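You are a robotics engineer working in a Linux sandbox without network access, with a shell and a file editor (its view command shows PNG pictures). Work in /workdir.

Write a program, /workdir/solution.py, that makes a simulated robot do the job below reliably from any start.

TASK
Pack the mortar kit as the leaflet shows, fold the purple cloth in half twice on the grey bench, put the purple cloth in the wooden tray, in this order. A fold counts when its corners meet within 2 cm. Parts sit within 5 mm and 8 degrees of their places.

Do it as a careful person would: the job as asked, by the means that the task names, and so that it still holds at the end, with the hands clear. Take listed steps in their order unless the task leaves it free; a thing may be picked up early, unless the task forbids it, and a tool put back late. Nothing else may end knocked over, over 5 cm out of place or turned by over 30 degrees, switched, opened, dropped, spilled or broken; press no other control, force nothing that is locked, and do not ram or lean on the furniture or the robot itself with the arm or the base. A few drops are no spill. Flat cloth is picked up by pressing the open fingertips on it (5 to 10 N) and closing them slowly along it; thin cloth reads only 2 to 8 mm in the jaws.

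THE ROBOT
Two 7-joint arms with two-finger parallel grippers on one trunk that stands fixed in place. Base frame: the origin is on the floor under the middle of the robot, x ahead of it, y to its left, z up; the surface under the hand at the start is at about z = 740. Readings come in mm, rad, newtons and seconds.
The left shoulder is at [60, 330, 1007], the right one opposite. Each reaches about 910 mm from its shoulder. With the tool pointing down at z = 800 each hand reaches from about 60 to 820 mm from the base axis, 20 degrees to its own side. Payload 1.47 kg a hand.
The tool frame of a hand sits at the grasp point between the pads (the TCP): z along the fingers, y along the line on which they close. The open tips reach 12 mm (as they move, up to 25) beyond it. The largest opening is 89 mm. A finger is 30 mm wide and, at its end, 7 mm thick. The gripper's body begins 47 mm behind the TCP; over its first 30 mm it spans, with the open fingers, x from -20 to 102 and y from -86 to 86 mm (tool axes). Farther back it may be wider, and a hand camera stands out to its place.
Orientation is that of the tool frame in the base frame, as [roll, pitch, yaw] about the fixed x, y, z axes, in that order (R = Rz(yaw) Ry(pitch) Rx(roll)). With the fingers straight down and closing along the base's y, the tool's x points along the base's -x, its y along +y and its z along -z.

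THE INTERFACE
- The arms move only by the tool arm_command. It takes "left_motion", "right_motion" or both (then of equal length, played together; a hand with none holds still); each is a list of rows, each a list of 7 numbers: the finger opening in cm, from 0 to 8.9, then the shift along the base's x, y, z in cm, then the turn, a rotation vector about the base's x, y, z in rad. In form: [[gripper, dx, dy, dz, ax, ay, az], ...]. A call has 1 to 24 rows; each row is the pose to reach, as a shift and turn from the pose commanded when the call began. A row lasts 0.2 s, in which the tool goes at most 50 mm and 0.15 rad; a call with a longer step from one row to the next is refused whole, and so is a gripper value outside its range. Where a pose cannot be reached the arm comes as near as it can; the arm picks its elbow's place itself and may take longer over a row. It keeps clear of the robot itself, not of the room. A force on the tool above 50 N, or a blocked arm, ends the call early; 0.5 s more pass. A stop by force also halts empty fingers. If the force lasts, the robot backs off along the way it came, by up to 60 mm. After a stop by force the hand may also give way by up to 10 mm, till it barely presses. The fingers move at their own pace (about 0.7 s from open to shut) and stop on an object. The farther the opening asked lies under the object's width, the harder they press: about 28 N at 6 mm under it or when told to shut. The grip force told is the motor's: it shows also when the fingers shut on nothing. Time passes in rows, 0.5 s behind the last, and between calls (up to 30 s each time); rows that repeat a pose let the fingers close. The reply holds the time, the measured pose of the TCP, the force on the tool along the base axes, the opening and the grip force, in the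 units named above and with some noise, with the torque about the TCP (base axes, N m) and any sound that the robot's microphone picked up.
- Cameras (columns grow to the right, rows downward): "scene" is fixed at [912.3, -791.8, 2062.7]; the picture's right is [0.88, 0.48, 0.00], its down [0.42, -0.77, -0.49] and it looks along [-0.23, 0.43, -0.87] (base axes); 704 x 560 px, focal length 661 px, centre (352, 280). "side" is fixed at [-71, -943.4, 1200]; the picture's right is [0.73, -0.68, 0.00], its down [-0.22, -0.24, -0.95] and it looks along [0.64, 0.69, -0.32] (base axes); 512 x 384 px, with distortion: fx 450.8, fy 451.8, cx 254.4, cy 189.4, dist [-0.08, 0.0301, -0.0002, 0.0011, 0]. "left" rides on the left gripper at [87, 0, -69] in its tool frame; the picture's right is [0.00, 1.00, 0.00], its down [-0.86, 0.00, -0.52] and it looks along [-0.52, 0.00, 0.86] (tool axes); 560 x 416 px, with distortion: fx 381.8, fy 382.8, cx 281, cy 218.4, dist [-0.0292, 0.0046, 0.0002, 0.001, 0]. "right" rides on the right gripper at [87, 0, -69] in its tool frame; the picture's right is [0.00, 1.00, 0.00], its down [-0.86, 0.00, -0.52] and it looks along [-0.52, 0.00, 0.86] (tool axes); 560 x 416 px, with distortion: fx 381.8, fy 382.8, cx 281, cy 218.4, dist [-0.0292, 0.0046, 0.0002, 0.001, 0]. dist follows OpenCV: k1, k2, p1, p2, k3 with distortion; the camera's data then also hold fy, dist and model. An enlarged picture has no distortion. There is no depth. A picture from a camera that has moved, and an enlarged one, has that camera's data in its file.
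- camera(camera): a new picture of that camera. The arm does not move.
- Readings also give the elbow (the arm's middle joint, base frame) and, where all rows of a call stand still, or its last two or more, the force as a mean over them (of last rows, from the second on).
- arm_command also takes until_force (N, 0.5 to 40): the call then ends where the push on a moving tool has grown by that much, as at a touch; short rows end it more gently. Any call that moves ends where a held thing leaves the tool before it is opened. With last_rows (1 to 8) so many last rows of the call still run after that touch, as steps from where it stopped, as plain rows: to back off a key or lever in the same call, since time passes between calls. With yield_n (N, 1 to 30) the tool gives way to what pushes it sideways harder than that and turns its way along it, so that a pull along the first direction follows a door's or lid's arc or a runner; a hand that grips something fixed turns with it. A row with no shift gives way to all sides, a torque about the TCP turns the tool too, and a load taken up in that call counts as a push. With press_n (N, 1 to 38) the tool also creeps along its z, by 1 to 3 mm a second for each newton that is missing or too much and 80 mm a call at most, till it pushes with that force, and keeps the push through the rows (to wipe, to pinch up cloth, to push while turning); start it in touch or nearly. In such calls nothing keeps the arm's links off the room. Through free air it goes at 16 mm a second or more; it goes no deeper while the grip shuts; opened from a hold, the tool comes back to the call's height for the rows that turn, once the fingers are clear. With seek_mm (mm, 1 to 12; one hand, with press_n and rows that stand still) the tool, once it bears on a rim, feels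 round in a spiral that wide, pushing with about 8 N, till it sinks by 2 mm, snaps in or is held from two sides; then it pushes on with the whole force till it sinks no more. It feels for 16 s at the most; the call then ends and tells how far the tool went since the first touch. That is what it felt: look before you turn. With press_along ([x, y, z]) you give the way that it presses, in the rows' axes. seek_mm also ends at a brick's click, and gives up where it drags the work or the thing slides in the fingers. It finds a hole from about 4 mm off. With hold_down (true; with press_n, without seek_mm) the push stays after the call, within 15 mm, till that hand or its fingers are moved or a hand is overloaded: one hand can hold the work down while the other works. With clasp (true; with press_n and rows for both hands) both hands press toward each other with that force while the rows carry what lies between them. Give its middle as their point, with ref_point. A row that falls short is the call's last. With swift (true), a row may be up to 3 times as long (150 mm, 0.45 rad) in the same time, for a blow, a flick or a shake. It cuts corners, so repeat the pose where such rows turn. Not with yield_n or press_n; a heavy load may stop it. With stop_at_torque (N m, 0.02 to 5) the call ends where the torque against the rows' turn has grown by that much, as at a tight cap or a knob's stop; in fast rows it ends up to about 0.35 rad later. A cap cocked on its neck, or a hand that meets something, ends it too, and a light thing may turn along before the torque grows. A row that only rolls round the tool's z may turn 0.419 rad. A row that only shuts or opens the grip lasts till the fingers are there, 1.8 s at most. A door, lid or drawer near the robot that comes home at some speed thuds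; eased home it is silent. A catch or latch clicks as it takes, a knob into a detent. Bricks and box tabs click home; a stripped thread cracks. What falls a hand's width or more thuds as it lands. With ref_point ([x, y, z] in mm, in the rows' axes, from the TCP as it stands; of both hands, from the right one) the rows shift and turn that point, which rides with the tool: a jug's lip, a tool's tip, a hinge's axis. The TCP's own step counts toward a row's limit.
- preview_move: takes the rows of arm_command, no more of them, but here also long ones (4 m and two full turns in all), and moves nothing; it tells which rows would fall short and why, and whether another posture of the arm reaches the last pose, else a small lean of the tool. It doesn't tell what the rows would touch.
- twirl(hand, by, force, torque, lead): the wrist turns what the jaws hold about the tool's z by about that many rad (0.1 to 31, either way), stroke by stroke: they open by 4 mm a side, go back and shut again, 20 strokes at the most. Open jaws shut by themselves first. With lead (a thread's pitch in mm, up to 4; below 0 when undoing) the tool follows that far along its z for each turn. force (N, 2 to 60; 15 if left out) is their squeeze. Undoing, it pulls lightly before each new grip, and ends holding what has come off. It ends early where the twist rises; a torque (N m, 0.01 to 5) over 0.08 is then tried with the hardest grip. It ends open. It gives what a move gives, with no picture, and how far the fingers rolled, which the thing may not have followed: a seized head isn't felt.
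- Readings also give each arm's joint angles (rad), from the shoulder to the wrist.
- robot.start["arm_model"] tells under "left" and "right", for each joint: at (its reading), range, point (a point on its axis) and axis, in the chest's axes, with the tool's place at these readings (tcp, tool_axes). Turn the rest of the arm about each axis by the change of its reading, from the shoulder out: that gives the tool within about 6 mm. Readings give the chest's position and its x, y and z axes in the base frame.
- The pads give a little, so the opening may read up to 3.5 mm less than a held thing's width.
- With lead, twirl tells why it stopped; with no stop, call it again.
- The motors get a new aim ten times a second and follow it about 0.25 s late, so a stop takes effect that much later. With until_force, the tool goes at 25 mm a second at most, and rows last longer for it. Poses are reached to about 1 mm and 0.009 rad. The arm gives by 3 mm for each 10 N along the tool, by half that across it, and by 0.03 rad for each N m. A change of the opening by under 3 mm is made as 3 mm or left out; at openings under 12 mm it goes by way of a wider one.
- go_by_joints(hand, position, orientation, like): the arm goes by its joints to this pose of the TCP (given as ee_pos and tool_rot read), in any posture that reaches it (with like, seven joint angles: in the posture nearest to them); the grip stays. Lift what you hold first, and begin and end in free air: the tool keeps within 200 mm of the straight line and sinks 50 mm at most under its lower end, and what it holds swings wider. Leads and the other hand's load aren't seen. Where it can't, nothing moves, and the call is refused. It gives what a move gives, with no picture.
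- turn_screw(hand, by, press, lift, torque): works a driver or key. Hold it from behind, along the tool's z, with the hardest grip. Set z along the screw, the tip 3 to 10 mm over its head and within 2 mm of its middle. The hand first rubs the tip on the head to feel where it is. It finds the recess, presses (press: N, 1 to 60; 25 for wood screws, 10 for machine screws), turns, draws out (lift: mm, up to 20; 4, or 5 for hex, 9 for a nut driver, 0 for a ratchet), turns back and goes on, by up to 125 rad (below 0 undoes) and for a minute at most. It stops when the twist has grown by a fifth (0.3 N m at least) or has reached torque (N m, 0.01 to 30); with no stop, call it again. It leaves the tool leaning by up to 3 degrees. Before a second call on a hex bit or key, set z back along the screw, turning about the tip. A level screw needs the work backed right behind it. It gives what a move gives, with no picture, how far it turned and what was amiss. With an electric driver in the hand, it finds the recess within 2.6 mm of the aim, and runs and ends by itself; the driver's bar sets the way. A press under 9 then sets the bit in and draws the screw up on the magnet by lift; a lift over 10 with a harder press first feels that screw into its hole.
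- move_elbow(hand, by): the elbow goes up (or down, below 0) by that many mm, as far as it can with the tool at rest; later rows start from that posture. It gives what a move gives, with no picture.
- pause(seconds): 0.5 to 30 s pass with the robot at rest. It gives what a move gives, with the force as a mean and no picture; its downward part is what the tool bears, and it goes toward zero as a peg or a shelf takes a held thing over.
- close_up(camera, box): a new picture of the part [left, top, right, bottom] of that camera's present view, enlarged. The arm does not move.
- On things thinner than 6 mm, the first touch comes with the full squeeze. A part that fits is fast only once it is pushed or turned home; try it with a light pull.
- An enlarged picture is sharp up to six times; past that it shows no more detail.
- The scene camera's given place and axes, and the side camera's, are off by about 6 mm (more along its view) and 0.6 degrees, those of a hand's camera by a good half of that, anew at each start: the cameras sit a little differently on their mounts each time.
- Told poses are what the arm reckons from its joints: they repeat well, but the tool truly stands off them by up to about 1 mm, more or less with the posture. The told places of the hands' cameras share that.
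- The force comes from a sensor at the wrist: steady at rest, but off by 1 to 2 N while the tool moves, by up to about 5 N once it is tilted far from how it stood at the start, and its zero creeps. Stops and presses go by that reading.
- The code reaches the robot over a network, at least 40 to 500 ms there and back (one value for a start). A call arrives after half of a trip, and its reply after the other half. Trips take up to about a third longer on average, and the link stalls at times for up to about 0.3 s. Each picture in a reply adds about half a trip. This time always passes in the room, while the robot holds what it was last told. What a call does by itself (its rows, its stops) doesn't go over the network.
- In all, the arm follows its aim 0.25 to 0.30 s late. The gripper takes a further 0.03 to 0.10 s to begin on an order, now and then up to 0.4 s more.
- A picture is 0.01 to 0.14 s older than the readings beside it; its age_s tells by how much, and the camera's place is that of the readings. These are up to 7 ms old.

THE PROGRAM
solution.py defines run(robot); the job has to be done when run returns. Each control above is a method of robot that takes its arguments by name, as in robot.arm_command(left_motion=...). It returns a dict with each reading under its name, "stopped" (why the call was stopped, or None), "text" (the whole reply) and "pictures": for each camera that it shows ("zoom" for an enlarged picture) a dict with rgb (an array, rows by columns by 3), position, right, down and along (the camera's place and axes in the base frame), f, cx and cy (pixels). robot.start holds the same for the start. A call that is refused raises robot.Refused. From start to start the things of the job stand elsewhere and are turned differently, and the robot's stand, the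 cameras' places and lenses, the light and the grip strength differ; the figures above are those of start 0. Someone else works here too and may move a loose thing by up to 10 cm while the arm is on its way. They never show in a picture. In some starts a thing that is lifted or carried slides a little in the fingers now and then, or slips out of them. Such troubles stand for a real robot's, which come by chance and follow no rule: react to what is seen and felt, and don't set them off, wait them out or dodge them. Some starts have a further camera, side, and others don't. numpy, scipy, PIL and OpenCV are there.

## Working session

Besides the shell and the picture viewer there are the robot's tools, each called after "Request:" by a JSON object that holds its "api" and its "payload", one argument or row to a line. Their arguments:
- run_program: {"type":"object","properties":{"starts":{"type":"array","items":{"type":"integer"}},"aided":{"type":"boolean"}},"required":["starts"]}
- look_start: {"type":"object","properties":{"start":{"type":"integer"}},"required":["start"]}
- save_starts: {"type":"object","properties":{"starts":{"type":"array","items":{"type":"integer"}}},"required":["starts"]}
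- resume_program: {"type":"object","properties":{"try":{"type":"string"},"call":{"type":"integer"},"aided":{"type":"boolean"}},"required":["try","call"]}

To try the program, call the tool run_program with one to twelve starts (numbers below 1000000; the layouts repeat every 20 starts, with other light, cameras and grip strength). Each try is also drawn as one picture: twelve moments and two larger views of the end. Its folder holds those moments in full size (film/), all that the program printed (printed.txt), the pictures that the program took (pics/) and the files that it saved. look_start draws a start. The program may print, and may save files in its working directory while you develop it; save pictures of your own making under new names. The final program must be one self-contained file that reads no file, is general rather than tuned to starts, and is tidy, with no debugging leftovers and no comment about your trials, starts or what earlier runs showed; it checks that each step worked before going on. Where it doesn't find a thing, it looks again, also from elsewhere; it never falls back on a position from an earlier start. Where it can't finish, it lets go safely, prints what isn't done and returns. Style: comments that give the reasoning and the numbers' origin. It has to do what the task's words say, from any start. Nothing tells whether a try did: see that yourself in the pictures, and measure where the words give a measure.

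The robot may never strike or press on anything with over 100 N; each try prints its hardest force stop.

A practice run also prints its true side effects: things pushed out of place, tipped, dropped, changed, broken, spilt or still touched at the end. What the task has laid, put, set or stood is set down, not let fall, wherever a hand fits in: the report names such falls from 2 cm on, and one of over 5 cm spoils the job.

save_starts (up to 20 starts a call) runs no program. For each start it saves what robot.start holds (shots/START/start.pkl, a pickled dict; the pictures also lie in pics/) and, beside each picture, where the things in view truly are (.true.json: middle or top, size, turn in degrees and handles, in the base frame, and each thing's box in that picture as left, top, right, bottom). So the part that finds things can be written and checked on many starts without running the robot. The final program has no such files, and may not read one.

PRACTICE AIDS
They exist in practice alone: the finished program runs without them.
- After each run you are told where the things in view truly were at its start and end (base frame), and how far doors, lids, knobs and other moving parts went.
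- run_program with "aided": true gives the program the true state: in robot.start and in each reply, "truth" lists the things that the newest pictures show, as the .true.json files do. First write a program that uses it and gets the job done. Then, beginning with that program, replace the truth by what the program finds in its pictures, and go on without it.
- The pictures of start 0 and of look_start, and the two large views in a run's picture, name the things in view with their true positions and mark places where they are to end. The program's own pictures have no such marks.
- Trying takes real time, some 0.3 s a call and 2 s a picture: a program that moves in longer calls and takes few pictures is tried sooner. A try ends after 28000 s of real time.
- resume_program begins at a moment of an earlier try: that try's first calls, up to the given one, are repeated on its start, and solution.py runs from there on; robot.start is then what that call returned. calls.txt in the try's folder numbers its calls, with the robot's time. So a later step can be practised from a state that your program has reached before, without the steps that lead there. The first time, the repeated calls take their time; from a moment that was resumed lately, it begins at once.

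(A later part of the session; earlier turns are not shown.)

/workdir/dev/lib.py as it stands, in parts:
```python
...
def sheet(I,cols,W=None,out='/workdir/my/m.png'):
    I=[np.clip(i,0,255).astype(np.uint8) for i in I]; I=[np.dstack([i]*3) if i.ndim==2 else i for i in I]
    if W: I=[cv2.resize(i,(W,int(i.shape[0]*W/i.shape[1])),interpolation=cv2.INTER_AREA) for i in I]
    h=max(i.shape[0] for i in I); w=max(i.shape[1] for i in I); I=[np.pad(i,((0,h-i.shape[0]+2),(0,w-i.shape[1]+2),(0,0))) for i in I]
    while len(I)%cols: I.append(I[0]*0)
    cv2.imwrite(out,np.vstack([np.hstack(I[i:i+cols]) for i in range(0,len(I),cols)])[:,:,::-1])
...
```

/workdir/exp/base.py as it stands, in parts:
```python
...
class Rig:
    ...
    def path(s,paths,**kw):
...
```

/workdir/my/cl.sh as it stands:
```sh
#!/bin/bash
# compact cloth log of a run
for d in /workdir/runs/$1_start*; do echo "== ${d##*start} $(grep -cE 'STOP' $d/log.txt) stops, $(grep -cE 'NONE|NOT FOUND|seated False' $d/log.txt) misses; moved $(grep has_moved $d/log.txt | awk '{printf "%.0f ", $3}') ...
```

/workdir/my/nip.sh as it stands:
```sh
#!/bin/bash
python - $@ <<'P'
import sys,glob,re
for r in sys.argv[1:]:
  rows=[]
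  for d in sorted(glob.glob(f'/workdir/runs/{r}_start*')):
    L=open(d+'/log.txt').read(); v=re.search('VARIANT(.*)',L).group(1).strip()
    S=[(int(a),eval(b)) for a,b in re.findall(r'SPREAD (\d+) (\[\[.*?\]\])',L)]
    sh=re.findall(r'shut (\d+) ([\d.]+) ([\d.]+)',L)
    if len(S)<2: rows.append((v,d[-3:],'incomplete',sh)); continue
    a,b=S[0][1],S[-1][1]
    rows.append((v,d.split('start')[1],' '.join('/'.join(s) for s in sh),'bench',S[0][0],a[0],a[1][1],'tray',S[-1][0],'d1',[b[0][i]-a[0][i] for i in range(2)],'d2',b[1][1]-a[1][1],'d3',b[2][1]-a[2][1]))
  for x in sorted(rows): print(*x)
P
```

View /workdir/runs/048_start103/film.png

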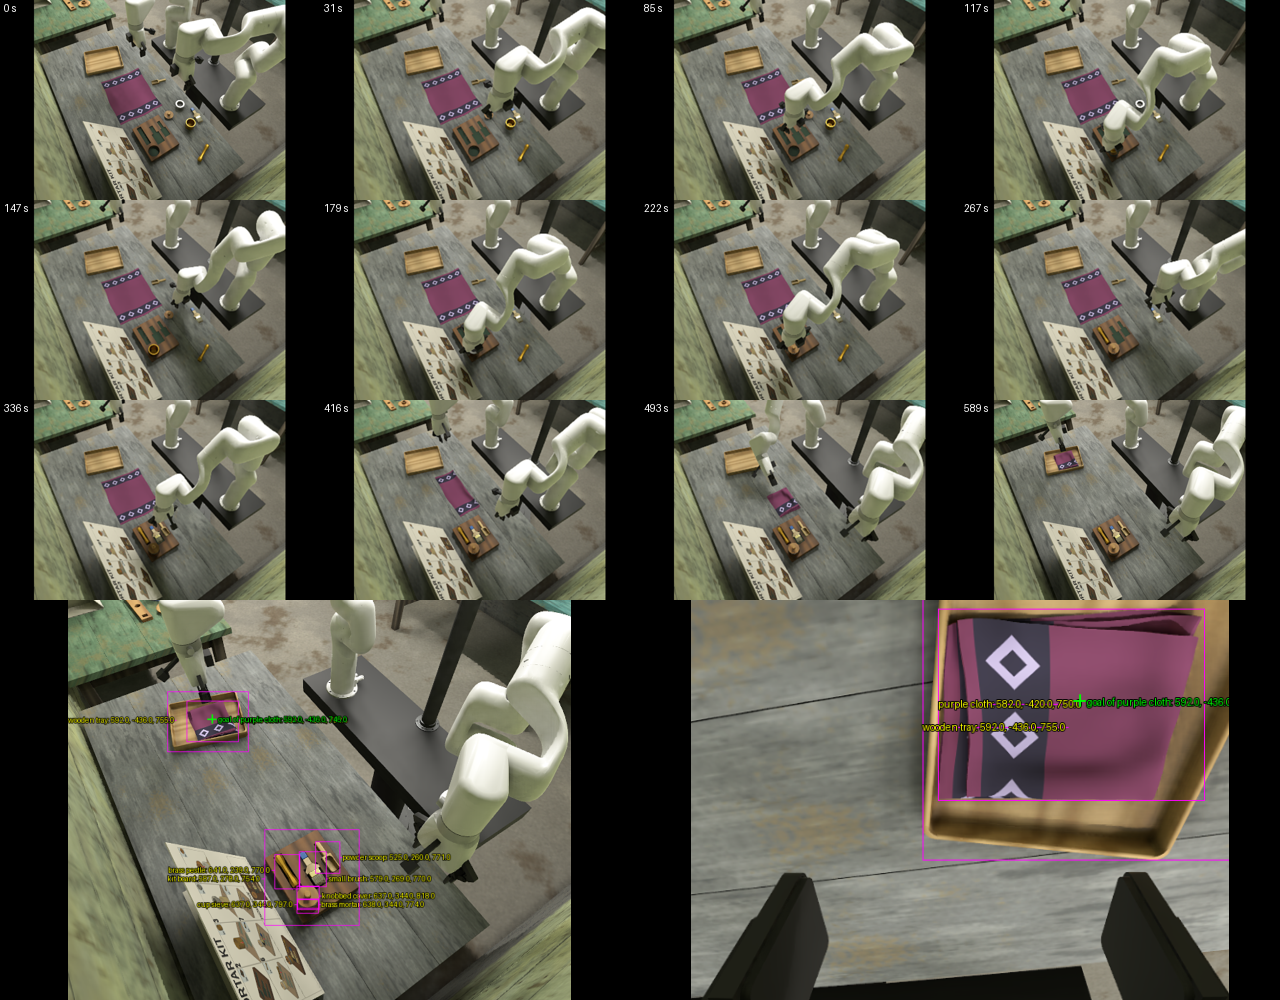

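```bash
cd /workdir && cat > my/judge.py <<'EOF'
"""usage: judge.py < lines 'start bx by  tx ty tyaw  c0x c0y c0z ... c3z'  (cloth end state)"""
import sys, numpy as np
for line in sys.stdin:
    v=[float(x) for x in line.replace(',',' ').replace('[',' ').replace(']',' ').split()]
    if not v: continue
    s,tx,ty,yaw=v[:4]; C=np.array(v[4:]).reshape(4,3)
    a=np.radians(yaw); R=np.array([[np.cos(a),np.sin(a)],[-np.sin(a),np.cos(a)]])
    own=(C[:,:2]-[tx,ty])@R.T
    print(int(s),'spread %.1f'%max(np.linalg.norm(p-q) for p in C for q in C),'own max',np.abs(own).max(0).round())
EOF
python my/judge.py <<'EOF'
100 592 -495 -97 665 -415 758 659 -410 754 662 -410 748 661 -416 746
101 612 -449 -116 714 -400 755 711 -399 752 713 -398 748 709 -402 746
102 535 -525 -110 629 -461 755 627 -462 751 631 -464 748 628 -471 746
103 592 -436 -105 660 -351 756 657 -351 751 658 -344 762 657 -344 746
104 467 -448 -77 514 -343 754 513 -346 750 519 -345 748 519 -352 746
105 550 -375 -71 583 -272 755 584 -277 749 587 -276 748 589 -284 746
106 541 -392 -88 612 -304 757 610 -303 751 612 -301 748 611 -307 746
107 501 -491 -64 522 -390 758 510 -386 753 515 -379 748 516 -384 746
108 612 -380 -97 679 -303 757 675 -297 752 678 -296 748 676 -301 746
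109 432 -495 -95 493 -412 756 491 -412 753 496 -412 748 496 -420 746
110 448 -407 -102 533 -332 756 532 -333 752 536 -334 748 534 -341 746
111 521 -460 -89 596 -371 756 594 -372 752 595 -370 748 594 -376 746
EOF
my/cl.sh 046; my/nip.sh 047
```

```text
100 spread 12.7 own max [93. 63.]
101 spread 10.5 own max [90. 70.]
102 spread 13.5 own max [92. 69.]
103 spread 16.0 own max [106.  44.]
104 spread 13.0 own max [92. 74.]
105 spread 16.2 own max [87. 67.]
106 spread 11.4 own max [88. 74.]
107 spread 16.4 own max [95. 63.]
108 spread 11.6 own max [91. 57.]
109 spread 13.2 own max [88. 57.]
110 spread 13.5 own max [91. 71.]
111 spread 11.4 own max [89. 77.]
== 52 2 stops, 0 misses; moved 1 1 1 6  exp -0.5 5.0  nip 11.3  slow 41:36.6 
   151 180 S15 [[6 10 9] [6 8 6] [2 5 2]]
   150 181 S15 [[6 10 9] [6 8 6] [2 5 2]]
   150 175 S16 [[12 2 11] [5 5 6] [1 6 2]]
== 53 0 stops, 0 misses; moved 1 1 1 4  exp 3.0 3.0  nip 3.9  slow 39:36.6 441:7.5 
   148 183 S11 [[1 2 10] [-1 8 7] [3 5 2]]
   146 182 S11 [[1 2 10] [-1 8 7] [3 5 2]]
   143 180 S12 [[-1 6 10] [-3 9 7] [1 9 1]]
== 54 2 stops, 1 misses; moved 1 1 1 5  exp 0.0 5.0  nip 10.4  slow 42:37.2 
   151 178 S14 [[7 7 10] [5 7 6] [2 5 2]]
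   150 179 S14 [[7 7 10] [5 7 6] [2 5 2]]
   147 176 S18 [[15 2 10] [5 7 6] [0 7 2]]
== 55 0 stops, 0 misses; moved 1 1 1 6  exp -1.0 1.0  nip 9.9  slow 40:36.9 438:7.2 
   143 181 S14 [[-2 10 10] [-1 8 2] [3 5 2]]
   144 181 S14 [[-2 10 10] [-1 8 2] [3 5 2]]
   144 181 S13 [[-2 8 10] [-3 7 3] [0 7 2]]
== 56 0 stops, 0 misses; moved 1 1 1 6  exp -0.5 4.5  nip 10.8  slow 42:37.1 
   148 179 S16 [[-7 8 12] [-5 7 4] [3 5 2]]
   144 180 S11 [[2 2 11] [-4 4 5] [1 6 2]]
== 57 0 stops, 0 misses; moved 1 1 1 5  exp -1.0 5.5  nip 6.6  slow 46:37.0 
   148 177 S12 [[-2 5 11] [-1 7 5] [3 6 2]]
   148 178 S12 [[-2 5 11] [-1 7 5] [3 6 2]]
   142 176 S14 [[0 4 13] [-2 7 5] [-2 12 2]]
== 58 0 stops, 0 misses; moved 1 1 1 6  exp -0.5 0.5  nip 11.6  slow 41:36.9 
   143 182 S16 [[-2 13 9] [0 8 3] [2 5 2]]
   145 181 S16 [[-2 13 9] [0 8 3] [2 5 2]]
   143 180 S12 [[1 7 9] [-2 5 5] [0 6 2]]
== 59 0 stops, 0 misses; moved 1 1 2 6  exp 0.0 7.0  nip 6.0  slow 46:37.4 453:8.1 
   150 182 S14 [[3 9 10] [2 9 5] [3 5 2]]
   150 183 S14 [[3 9 10] [2 9 5] [3 5 2]]
   148 178 S15 [[8 4 12] [0 12 6] [0 10 2]]
== 60 0 stops, 0 misses; moved 1 1 1 6  exp -0.5 3.0  nip 10.9  slow 40:36.9 
   146 182 S14 [[-1 12 8] [2 7 3] [4 5 2]]
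   145 176 S11 [[6 4 9] [0 6 7] [0 6 2]]
== 61 0 stops, 0 misses; moved 1 1 1 5  exp 1.5 21.0 13.5 7.0  nip 3.1  slow 45:37.3 264:7.9 455:7.8 
   146 181 S13 [[-2 7 11] [-1 8 8] [2 5 2]]
   143 184 S23 [[11 -14 11] [6 -10 6] [2 5 1]]
   142 182 S19 [[9 -7 13] [5 -9 4] [1 6 2]]
   145 180 S19 [[7 -4 17] [3 -7 8] [1 3 0]]
== 64 0 stops, 0 misses; moved 1 1 2 6  exp 0.0 -0.5  nip 11.2  slow 37:36.7 
   143 182 S18 [[-2 15 9] [0 11 3] [2 5 2]]
   143 182 S16 [[-1 13 9] [-2 11 5] [0 7 2]]
== 68 0 stops, 0 misses; moved 1 1 1 6  exp -0.5 1.0  nip 11.2  slow 39:36.4 
   147 183 S16 [[-1 13 9] [2 8 3] [4 5 2]]
   147 182 S16 [[-1 13 9] [2 8 3] [4 5 2]]
   147 180 S14 [[6 7 10] [-1 7 6] [1 7 2]]
 33 14/10.8/7.9 bench 15 [-4, 11, 10] 8 tray 11 d1 [2, -4] d2 -2 d3 3
 34 14/11.2/3.9 bench 16 [-1, 13, 9] 10 tray 14 d1 [1, -3] d2 -1 d3 3
 38 14/11.2/8.1 bench 14 [-2, 11, 9] 7 tray 10 d1 [1, -5] d2 -2 d3 1
 41 14/10.8/3.4 bench 14 [0, 12, 8] 9 tray 12 d1 [0, -3] d2 -2 d3 2
 44 14/11.2/3.4 bench 17 [-4, 14, 9] 8 tray 9 d1 [5, -9] d2 -4 d3 0
 48 14/11.2/3.3 bench 16 [-1, 11, 12] 9 tray 11 d1 [2, -6] d2 -3 d3 0
 49 14/11.2/2.9 bench 16 [-2, 12, 10] 9 tray 12 d1 [0, -4] d2 -3 d3 1
 53 14/11.2/2.8 bench 17 [-2, 13, 11] 8 tray 12 d1 [6, -10] d2 -3 d3 1
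 55 14/11.2/3.0 bench 15 [-4, 11, 10] 6 tray 10 d1 [4, -6] d2 -1 d3 1
 57 14/8.2/3.5 20/3.5/2.9 bench 12 [-2, 6, 10] 5 tray 15 d1 [4, -14] d2 -10 d3 -1
 59 14/11.2/3.5 bench 17 [-4, 14, 9] 8 tray 14 d1 [3, -2] d2 1 d3 3
 61 14/5.3/13.1 20/4.3/7.9 bench 12 [-6, 2, 10] 4 tray 31 d1 [17, -26] d2 -23 d3 -1
```

```bash
cd /workdir && cat dev/cloth_only.py dev/h2.py dev/lib.py; cat my/nip.sh
```

```text
def quick_start(robot):
    """cloth-only practice: things from truth, parts in the way put on the board"""
    scene=Scene(Arms(robot)); arms=scene.arms; V={}
    for hand in ("left","right"): arms.settle(hand, mirrored(hand, 500, 330, SURVEY_HEIGHT), -90.0 if hand == "left" else 90.0)
    for hand in ("right","left"):
        V[hand]=scene.survey(hand); calibrate(arms.camera[hand],V[hand])
        if hand=='right': scene.park(hand)
    for n,m in NAMES.items():
        T=TRUTH[m]; scene.things[n]=Thing(n,at_height(T['centre'],BENCH),T['yaw']+(90 if n=='tray' else 0))
    scene.cloth=find_cloth(V['left']+V['right']); scene.front=scene.obstacles()[:,0].min(); B=scene.things['board'].place; k=0
    for n in ('scoop','cover','brush','pestle','mortar','sieve'):
        t=scene.things[n]
        if t.place[1]>scene.cloth.corners[3,1]+110: continue
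        y=wrap(t.yaw,-30,180) if t.shape.period else -60; c=at_height(t.place,746); w=PARTS[n].width
        for i in range(1):
            arms.through([{'left':pose(c+UP*90,y,w+25)},{'left':pose(c,y,w+25)}]); arms.move('left',opening=w-10,rows=4)
            q=at_height(B+[-60+60*(k%3),-20+100*(k//3),0],746+30)
            arms.through([{'left':pose(c+UP*75,y,w-10)},{'left':pose(q+UP*45,-90,w-10)},{'left':pose(q,-90,w-10)}]); arms.move('left',opening=w+12,rows=3); arms.move('left',by=UP*80); k+=1
    return scene
def probe(f,tag,ref,hand='right'):
    f.arms.look(hand,tag); T=TRUTH['purple cloth']; C=np.array(T['own_corners']); R=spin(-ref.yaw); o=ref.corners[2]*[1,1,0]+[0,0,740]
    log('  ',tag.ljust(6),R.apply(C-o).round().astype(int).tolist(),'mid',R.apply(T['centre']-o).round().astype(int).tolist()[:2],'top',T['top_z'],'spread',spread(C))
def pop(default={}):
    import fcntl
    with open('/workdir/queue.txt','r+') as f:
        fcntl.flock(f,fcntl.LOCK_EX); L=f.read().split('\n'); f.seek(0); f.truncate(); f.write('\n'.join(L[1:]))
    log('VARIANT',L[0]); return {**default,**eval(L[0] or '{}')}
def resumed(robot,run):
    import glob
    scene=Scene(Arms(robot)); arms=scene.arms
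    for f in sorted(glob.glob(f'/workdir/runs/{run}/v*.pkl')):
        d=pickle.load(open(f,'rb')); arms.camera[d['hand']].mount=d['mount']; arms.camera[d['hand']].white=d['white']
        if d['t']<=robot.start['t']+1: TRUTH.update(d['truth'])
    for n,m in NAMES.items():
        T=TRUTH[m]; scene.things[n]=Thing(n,at_height(T['centre'],T['foot_top_z'][0]),T['yaw']+(90 if n=='tray' else 0))
    for h in SHOULDER: arms.opening[h]=arms.width(h) if robot.start[h+'_grasp_force']<5 else 0
    scene.front=scene.things['board'].place[0]-300
    scene.cloth=Outline(np.array(TRUTH['purple cloth']['centre']),0,141,363)
    f=Folder(scene); f.depth,f.length=282,362
    return f
def nip(self, packet):
    V=self.V; arms, left, lean = self.arms, packet.left, V['lean']
    nose = at_height(packet.edge(packet.corners[2] - packet.ahead * V['back'], -left), BENCH)
    fingers = left * np.sin(np.radians(lean)) - UP * np.cos(np.radians(lean))
    closing = np.cross(fingers, packet.ahead); closing *= np.sign(closing[2])
    def lower_finger_at(inside, height, opening):
        gap = max(opening, 7.0)
        tip = nose + left * inside + UP * (height + 7 * closing[2]) + closing * gap / 2 + fingers * tip_short(gap)
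        return pose(tip, packet.yaw, opening, left * lean)
    def holder_at(inside, height): return pose(nose + left * inside + UP * height, packet.yaw, 0, -left * 20)
    W=V['W']
    self.check(arms.go({"right": lower_finger_at(-10, 60, W)}))
    self.check(arms.go({"left": holder_at(140, 110)}))
    self.check(arms.go({"left": holder_at(V['hold'], 16), "right": lower_finger_at(-10, 7, W)}))
    arms.touch("left", force=8.0); arms.touch("right", force=2.0)
    bench = arms.tip("right")[2] - lower_finger_at(-10, 0, W)[2]
    arms.look('right','nip')
    for k,push in enumerate(V['push']):
        arms.go({"right": lower_finger_at(push, bench, W)}, rows=5)
        if k==0: arms.look('right','nip')
        shut = lower_finger_at(push+V['more'], bench + V['up'], 0); t=arms.state['t']
        why = arms.play({"right": between(arms.now("right"), shut, rows=V['n']) + [shut] * 3})
        log('   shut',push,arms.width('right'),round(arms.state['t']-t,1)); arms.look('right','nip')
        if arms.width('right')>V['ok'] or k==len(V['push'])-1: break
        arms.go({"right": lower_finger_at(push+V['more'], bench, W)}, rows=4)
    arms.go({"left": holder_at(110, 60)}); self.scene.park("left"); self.check(why, "right")
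Folder.nip=nip
def run(robot):
    V=pop(dict(lean=52.,back=62,W=24,hold=80,push=(14,20),more=4,up=3,n=5,ok=9.5))
    scene=quick_start(robot); f=Folder(scene); f.V=V; f.even_up=lambda a:True
    f.first_fold(); f.second_fold(); f.draw_into_tray(f.scene.cloth); f.see_folded()
import glob,pickle,os,sys
for f in sorted(glob.glob('/workdir/src/*.py')): exec(compile(open(f).read(),f,'exec'))
def load(f,mount=None):
    d=pickle.load(open(f[:-4]+'.pkl','rb')); p=dict(d['pic'],rgb=cv2.imread(f[:-4]+'.png')[:,:,::-1])
    cam=Camera(); cam.mount=d['mount']; cam.white=d.get('white',cam.white)
    v=View(p,cam if mount is None else mount,d['tip'],Rot.from_quat(d['rot']),d['width']); v.truth=d['truth']; v.name=os.path.basename(f)[:-4]; v.hand=d['hand']; return v
def views(run,tag='',mount=None): return [load(f,mount) for f in sorted(glob.glob(f'/workdir/runs/{run}/v*_{tag or "*"}.png'))]
def sheet(I,cols,W=None,out='/workdir/my/m.png'):
    I=[np.clip(i,0,255).astype(np.uint8) for i in I]; I=[np.dstack([i]*3) if i.ndim==2 else i for i in I]
    if W: I=[cv2.resize(i,(W,int(i.shape[0]*W/i.shape[1])),interpolation=cv2.INTER_AREA) for i in I]
    h=max(i.shape[0] for i in I); w=max(i.shape[1] for i in I); I=[np.pad(i,((0,h-i.shape[0]+2),(0,w-i.shape[1]+2),(0,0))) for i in I]
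    while len(I)%cols: I.append(I[0]*0)
    cv2.imwrite(out,np.vstack([np.hstack(I[i:i+cols]) for i in range(0,len(I),cols)])[:,:,::-1])
np.set_printoptions(precision=2,suppress=True,linewidth=150)
NAMES=dict(mortar='brass mortar',sieve='cup sieve',cover='knobbed cover',pestle='brass pestle',brush='small brush',scoop='powder scoop',board='kit board',tray='wooden tray')
def overlay(v,shape,place,turn,S=3,R=None,gain=1.2):
    pts,_=shape.outline(v,place,turn); px=v.project(place+turn.apply(pts)); c=(px.max(0)+px.min(0))/2; R=R or (px.max(0)-px.min(0)).max()/2+15; S=200/R
    M=np.array([[S,0,200-S*c[0]],[0,S,200-S*c[1]]]); im=np.clip(cv2.warpAffine(v.rgb,M,(400,400),flags=cv2.INTER_CUBIC)*gain,0,255).astype(np.uint8)
    for p in px: cv2.circle(im,tuple(np.round((M@[*p,1])*4).astype(int)),4,(255,0,0),-1,cv2.LINE_AA,2)
    return im

def cams(run):
    f=f'/tmp/cam_{run}.pkl'
    if not os.path.exists(f):
        C={}
        for h in 'lr': c=Camera(); calibrate(c,views(run,'s'+h)); C[h]=(c.mount,c.white)
        pickle.dump(C,open(f,'wb'))
    o={}
    for h,(m,w) in pickle.load(open(f,'rb')).items(): o[h]=Camera(); o[h].mount=m; o[h].white=w
    return o
#!/bin/bash
python - $@ <<'P'
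import sys,glob,re
for r in sys.argv[1:]:
  rows=[]
  for d in sorted(glob.glob(f'/workdir/runs/{r}_start*')):
    L=open(d+'/log.txt').read(); v=re.search('VARIANT(.*)',L).group(1).strip()
    S=[(int(a),eval(b)) for a,b in re.findall(r'SPREAD (\d+) (\[\[.*?\]\])',L)]
    sh=re.findall(r'shut (\d+) ([\d.]+) ([\d.]+)',L)
    if len(S)<2: rows.append((v,d[-3:],'incomplete',sh)); continue
    a,b=S[0][1],S[-1][1]
    rows.append((v,d.split('start')[1],' '.join('/'.join(s) for s in sh),'bench',S[0][0],a[0],a[1][1],'tray',S[-1][0],'d1',[b[0][i]-a[0][i] for i in range(2)],'d2',b[1][1]-a[1][1],'d3',b[2][1]-a[2][1]))
  for x in sorted(rows): print(*x)
P
```

```bash
cd /workdir && python - <<'EOF'
import sys; sys.path.insert(0,'dev')
exec(open('dev/lib.py').read())
I=[]
for s in (61,57,44,59):
    fs=sorted(glob.glob(f'runs/047_start{s}/v*_nip.png'))[:3]
    I+=[cv2.imread(f)[:,:,::-1]*1.3 for f in fs]
sheet(I,3,480)
EOF
cat runs/047_start61/log.txt | tail -22; echo; cat runs/047_start59/log.txt | tail -18
```

```text
VARIANT 
STOP 69.3 fell short ('left', [584.0, 260.0, 849.0], [588.0, 261.0, 861.0, -90.0], [-0.0, 0.3, 0.1, 1.9, -0.1, 0.9, -1.4])
90 see seen [561.2, -73.5] yaw -4.53 size 281 361 sq 0.97 err [[0, 0], [-2, 1], [-1, -2], [1, -2]]
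90 strip_place [585.0, -68.5] from [561.2, -73.5] front 283.73
   has_moved False 1.0
   has_moved False 1.0
   touch [574.7, 94.9, 739.1] True
   touch [548.3, -242.4, 739.1] True
106 pinch [2.4, 2.4]
132 see seen [519.2, -65.0] yaw 0.24 size 138 364 sq 0.96 gaps [2, 5, 1] [1, 5, 2] err [[-2, 0], [0, 2]]
140 see seen [517.8, -65.0] yaw 0.24 size 141 364 sq 0.95 gaps [2, 5, 1] [1, 5, 2] err [[-1, 0], [-2, 2]]
   has_moved False 1.0
   touch [525.6, -231.5, 740.6] True
151 pinch [6.0]
182 see seen [518.2, 34.2] yaw -3.31 size 147 182 sq 0.93 SPREAD 12 [[-6, 2, 10], [-5, 4, 5], [2, 6, 2]] err [3.2, 1.2] nose -179.43
   touch [526.5, 23.1, 744.4] True
   touch [521.4, -60.2, 755.6] True
SLOW 198 13.1 8 {'right': [-0.08, 0.56, 0.4, 2.13, 1.35, 0.66, -0.88]} [[-0.08, 0.57, 0.4, 2.12, 1.36, 0.66, -0.91]]
   shut 14 5.3 13.1
SLOW 215 7.9 8 {'right': [-0.07, 0.57, 0.4, 2.12, 1.35, 0.66, -0.89]} [[-0.07, 0.58, 0.4, 2.12, 1.36, 0.66, -0.9]]
   shut 20 4.3 7.9
246 see seen [596.2, -443.5] yaw -21.09 size 143 188 sq 0.92 SPREAD 31 [[11, -24, 11], [7, -19, 6], [1, 5, 2]] err [-5.1, 12.5] nose -180.58

STOP 61.0 stopped in row 8 (left hand): the force on the tool passed its limit at 50 N (the readings are from  ('left', [433.0, 240.0, 751.0], [434.0, 240.0, 746.0, -60.0], [0.3, 0.1, -0.0, 2.6, -0.0, 0.5, -0.8])
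89 see seen [563.0, -3.8] yaw -7.51 size 281 360 sq 0.98 err [[1, 2], [-1, 3], [-2, -1], [1, 0]]
89 strip_place [515.0, 1.2] from [563.0, -3.8] front 277.06
   has_moved False 1.0
   has_moved False 1.0
   touch [585.9, 164.1, 739.1] True
   touch [541.0, -172.0, 739.2] True
106 pinch [2.4, 2.4]
132 see seen [450.0, 4.2] yaw 0.16 size 139 364 sq 0.96 gaps [1, 6, 2] [3, 5, 2] err [[-2, 0], [0, 2]]
141 see seen [448.0, 5.5] yaw 0.16 size 143 367 sq 0.95 gaps [1, 6, 2] [3, 5, 2] err [[-2, 1], [0, 4]]
   has_moved False 1.0
   touch [456.1, -163.0, 740.7] True
151 pinch [7.6]
183 see seen [446.8, 103.5] yaw -0.16 size 143 183 sq 0.92 SPREAD 17 [[-4, 14, 9], [-2, 8, 3], [2, 5, 2]] err [-7.0, 11.2] nose -178.9
   touch [452.9, 87.3, 744.3] True
   touch [451.1, 5.7, 755.6] True
   shut 14 11.2 3.5
225 see seen [521.8, -373.8] yaw -23.24 size 145 181 sq 0.93 SPREAD 14 [[-1, 12, 8], [-4, 9, 5], [0, 8, 2]] err [-2.0, 7.8] nose -180.23
```

View /workdir/my/m.png

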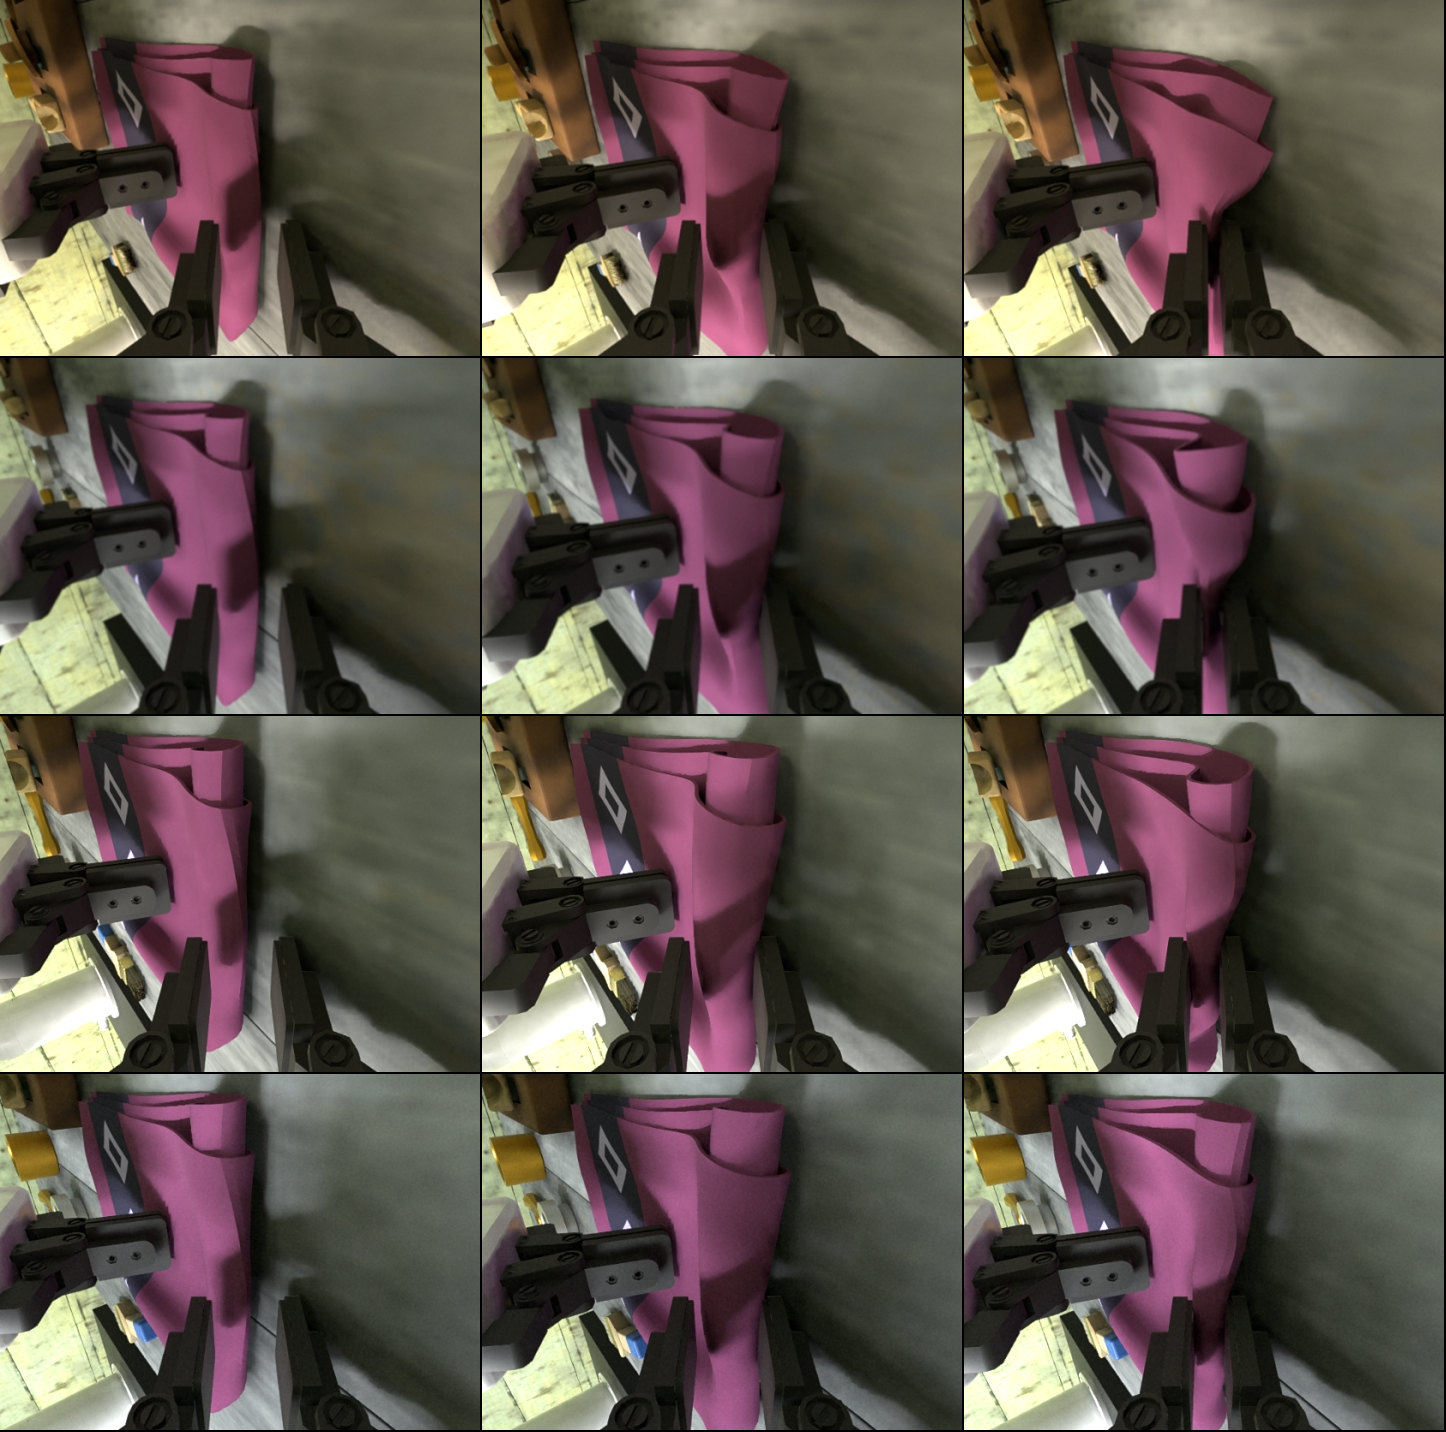

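```bash
cd /workdir && cat > my/flap.py <<'EOF'
import sys,glob,re
rows=[]
for r in sys.argv[1:]:
  for d in sorted(glob.glob(f'/workdir/runs/{r}_start*')):
    L=open(d+'/log.txt').read()
    p=re.findall(r'touch \[([-\d., ]+)\] True\n\d+ pinch \[([\d.]+)\]',L)
    S=[(int(a),eval(b)) for a,b in re.findall(r'SPREAD (\d+) (\[\[.*?\]\])',L)]
    e=re.findall(r'gaps (\[.*?\]) (\[.*?\]) err (\[\[.*?\]\])',L)
    n=re.findall(r'(?:nip|shut \d+) ([\d.]+)',L)
    if not p or not S: continue
    rows.append((S[0][1][1][1]+S[0][1][0][1],d[-11:],p[-1][1],p[-1][0],e[-1],S[0],n[:1],S[-1][0],[S[-1][1][k][1]-S[0][1][k][1] for k in (0,1)]))
for x in sorted(rows): print(*[str(i).replace(', ',' ').replace("'",'') for i in x])
EOF
python my/flap.py 046 047
```

```text
6 047_start61 6.0 525.6 -231.5 740.6 ([2 5 1] [1 5 2] [[-1 0] [-2 2]]) (12 [[-6 2 10] [-5 4 5] [2 6 2]]) [5.3] 31 [-26 -23]
10 046_start53 6.0 495.3 -194.7 740.9 ([2 5 2] [3 5 1] [[0 2] [0 4]]) (11 [[1 2 10] [-1 8 7] [3 5 2]]) [3.9] 12 [4 1]
11 047_start57 6.2 513.9 -214.0 740.3 ([1 5 2] [3 5 2] [[-2 0] [-2 2]]) (12 [[-2 6 10] [-3 5 4] [3 5 2]]) [8.2] 15 [-14 -10]
12 046_start57 5.9 515.1 -213.5 739.9 ([2 5 1] [2 5 2] [[-1 0] [0 2]]) (12 [[-2 5 11] [-1 7 5] [3 6 2]]) [6.6] 14 [-1 0]
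14 046_start54 6.8 525.6 -235.9 740.6 ([2 6 1] [2 5 2] [[-2 0] [1 2]]) (14 [[7 7 10] [5 7 6] [2 5 2]]) [10.4] 18 [-5 0]
15 046_start56 7.2 500.2 -219.5 740.8 ([2 5 2] [2 6 2] [[-1 0] [-1 3]]) (16 [[-7 8 12] [-5 7 4] [3 5 2]]) [10.8] 11 [-6 -3]
15 046_start61 7.2 524.7 -232.7 740.7 ([1 6 2] [2 5 1] [[-2 -1] [-1 0]]) (13 [[-2 7 11] [-1 8 8] [2 5 2]]) [3.1] 19 [-11 -15]
17 047_start55 6.1 525.9 -243.6 740.8 ([1 6 2] [3 5 2] [[-2 -2] [0 2]]) (15 [[-4 11 10] [0 6 4] [3 5 2]]) [11.2] 10 [-6 -1]
18 046_start52 7.5 522.2 -227.9 740.4 ([2 5 2] [2 5 2] [[-2 0] [-1 4]]) (15 [[6 10 9] [6 8 6] [2 5 2]]) [11.3] 16 [-8 -3]
18 046_start55 6.4 525.8 -243.6 740.8 ([0 6 2] [2 5 2] [[-1 -2] [1 2]]) (14 [[-2 10 10] [-1 8 2] [3 5 2]]) [9.9] 13 [-2 -1]
18 046_start59 7.1 456.3 -156.4 740.6 ([1 5 1] [3 5 2] [[0 0] [0 6]]) (14 [[3 9 10] [2 9 5] [3 5 2]]) [6.0] 15 [-5 3]
18 047_start38 8.1 421.0 -288.1 740.4 ([2 5 1] [2 5 2] [[-1 -2] [0 2]]) (14 [[-2 11 9] [1 7 3] [3 5 2]]) [11.2] 10 [-5 -2]
19 046_start60 8.2 524.6 -306.7 740.5 ([1 6 2] [3 5 2] [[-2 0] [0 2]]) (14 [[-1 12 8] [2 7 3] [4 5 2]]) [10.9] 11 [-8 -1]
19 047_start33 8.1 495.8 -192.8 740.8 ([1 6 1] [3 5 1] [[0 1] [0 2]]) (15 [[-4 11 10] [-3 8 3] [3 4 2]]) [10.8] 11 [-4 -2]
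20 047_start48 7.6 492.0 -189.3 740.5 ([2 6 2] [3 5 1] [[0 -1] [0 2]]) (16 [[-1 11 12] [0 9 5] [3 6 2]]) [11.2] 11 [-6 -3]
21 046_start58 8.1 421.0 -286.1 740.8 ([1 6 2] [2 5 2] [[0 0] [0 2]]) (16 [[-2 13 9] [0 8 3] [2 5 2]]) [11.6] 12 [-6 -3]
21 046_start68 7.1 484.0 -188.0 740.9 ([1 5 1] [4 5 2] [[-2 0] [-1 4]]) (16 [[-1 13 9] [2 8 3] [4 5 2]]) [11.2] 14 [-6 -1]
21 047_start41 5.6 523.9 -231.8 740.1 ([1 5 1] [3 5 2] [[-4 0] [-2 2]]) (14 [[0 12 8] [1 9 3] [3 5 2]]) [10.8] 12 [-3 -2]
21 047_start49 7.3 455.2 -316.4 740.6 ([1 5 2] [4 4 1] [[-2 0] [-2 3]]) (16 [[-2 12 10] [-2 9 4] [3 5 2]]) [11.2] 12 [-4 -3]
21 047_start53 6.8 494.8 -194.3 740.6 ([1 4 1] [4 5 1] [[-2 0] [-1 4]]) (17 [[-2 13 11] [1 8 3] [4 5 2]]) [11.2] 12 [-10 -3]
22 047_start44 8.0 445.0 -274.6 740.9 ([1 5 2] [3 5 2] [[0 0] [0 2]]) (17 [[-4 14 9] [-1 8 4] [3 6 2]]) [11.2] 9 [-9 -4]
22 047_start59 7.6 456.1 -163.0 740.7 ([1 6 2] [3 5 2] [[-2 1] [0 4]]) (17 [[-4 14 9] [-2 8 3] [2 5 2]]) [11.2] 14 [-2 1]
23 047_start34 7.1 526.8 -236.9 741.4 ([0 5 2] [3 5 2] [[-1 0] [0 2]]) (16 [[-1 13 9] [-1 10 4] [4 5 2]]) [11.2] 14 [-3 -1]
26 046_start64 7.2 446.7 -280.2 742.1 ([1 5 2] [2 4 1] [[2 0] [1 4]]) (18 [[-2 15 9] [0 11 3] [2 5 2]]) [11.2] 16 [-2 0]
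```

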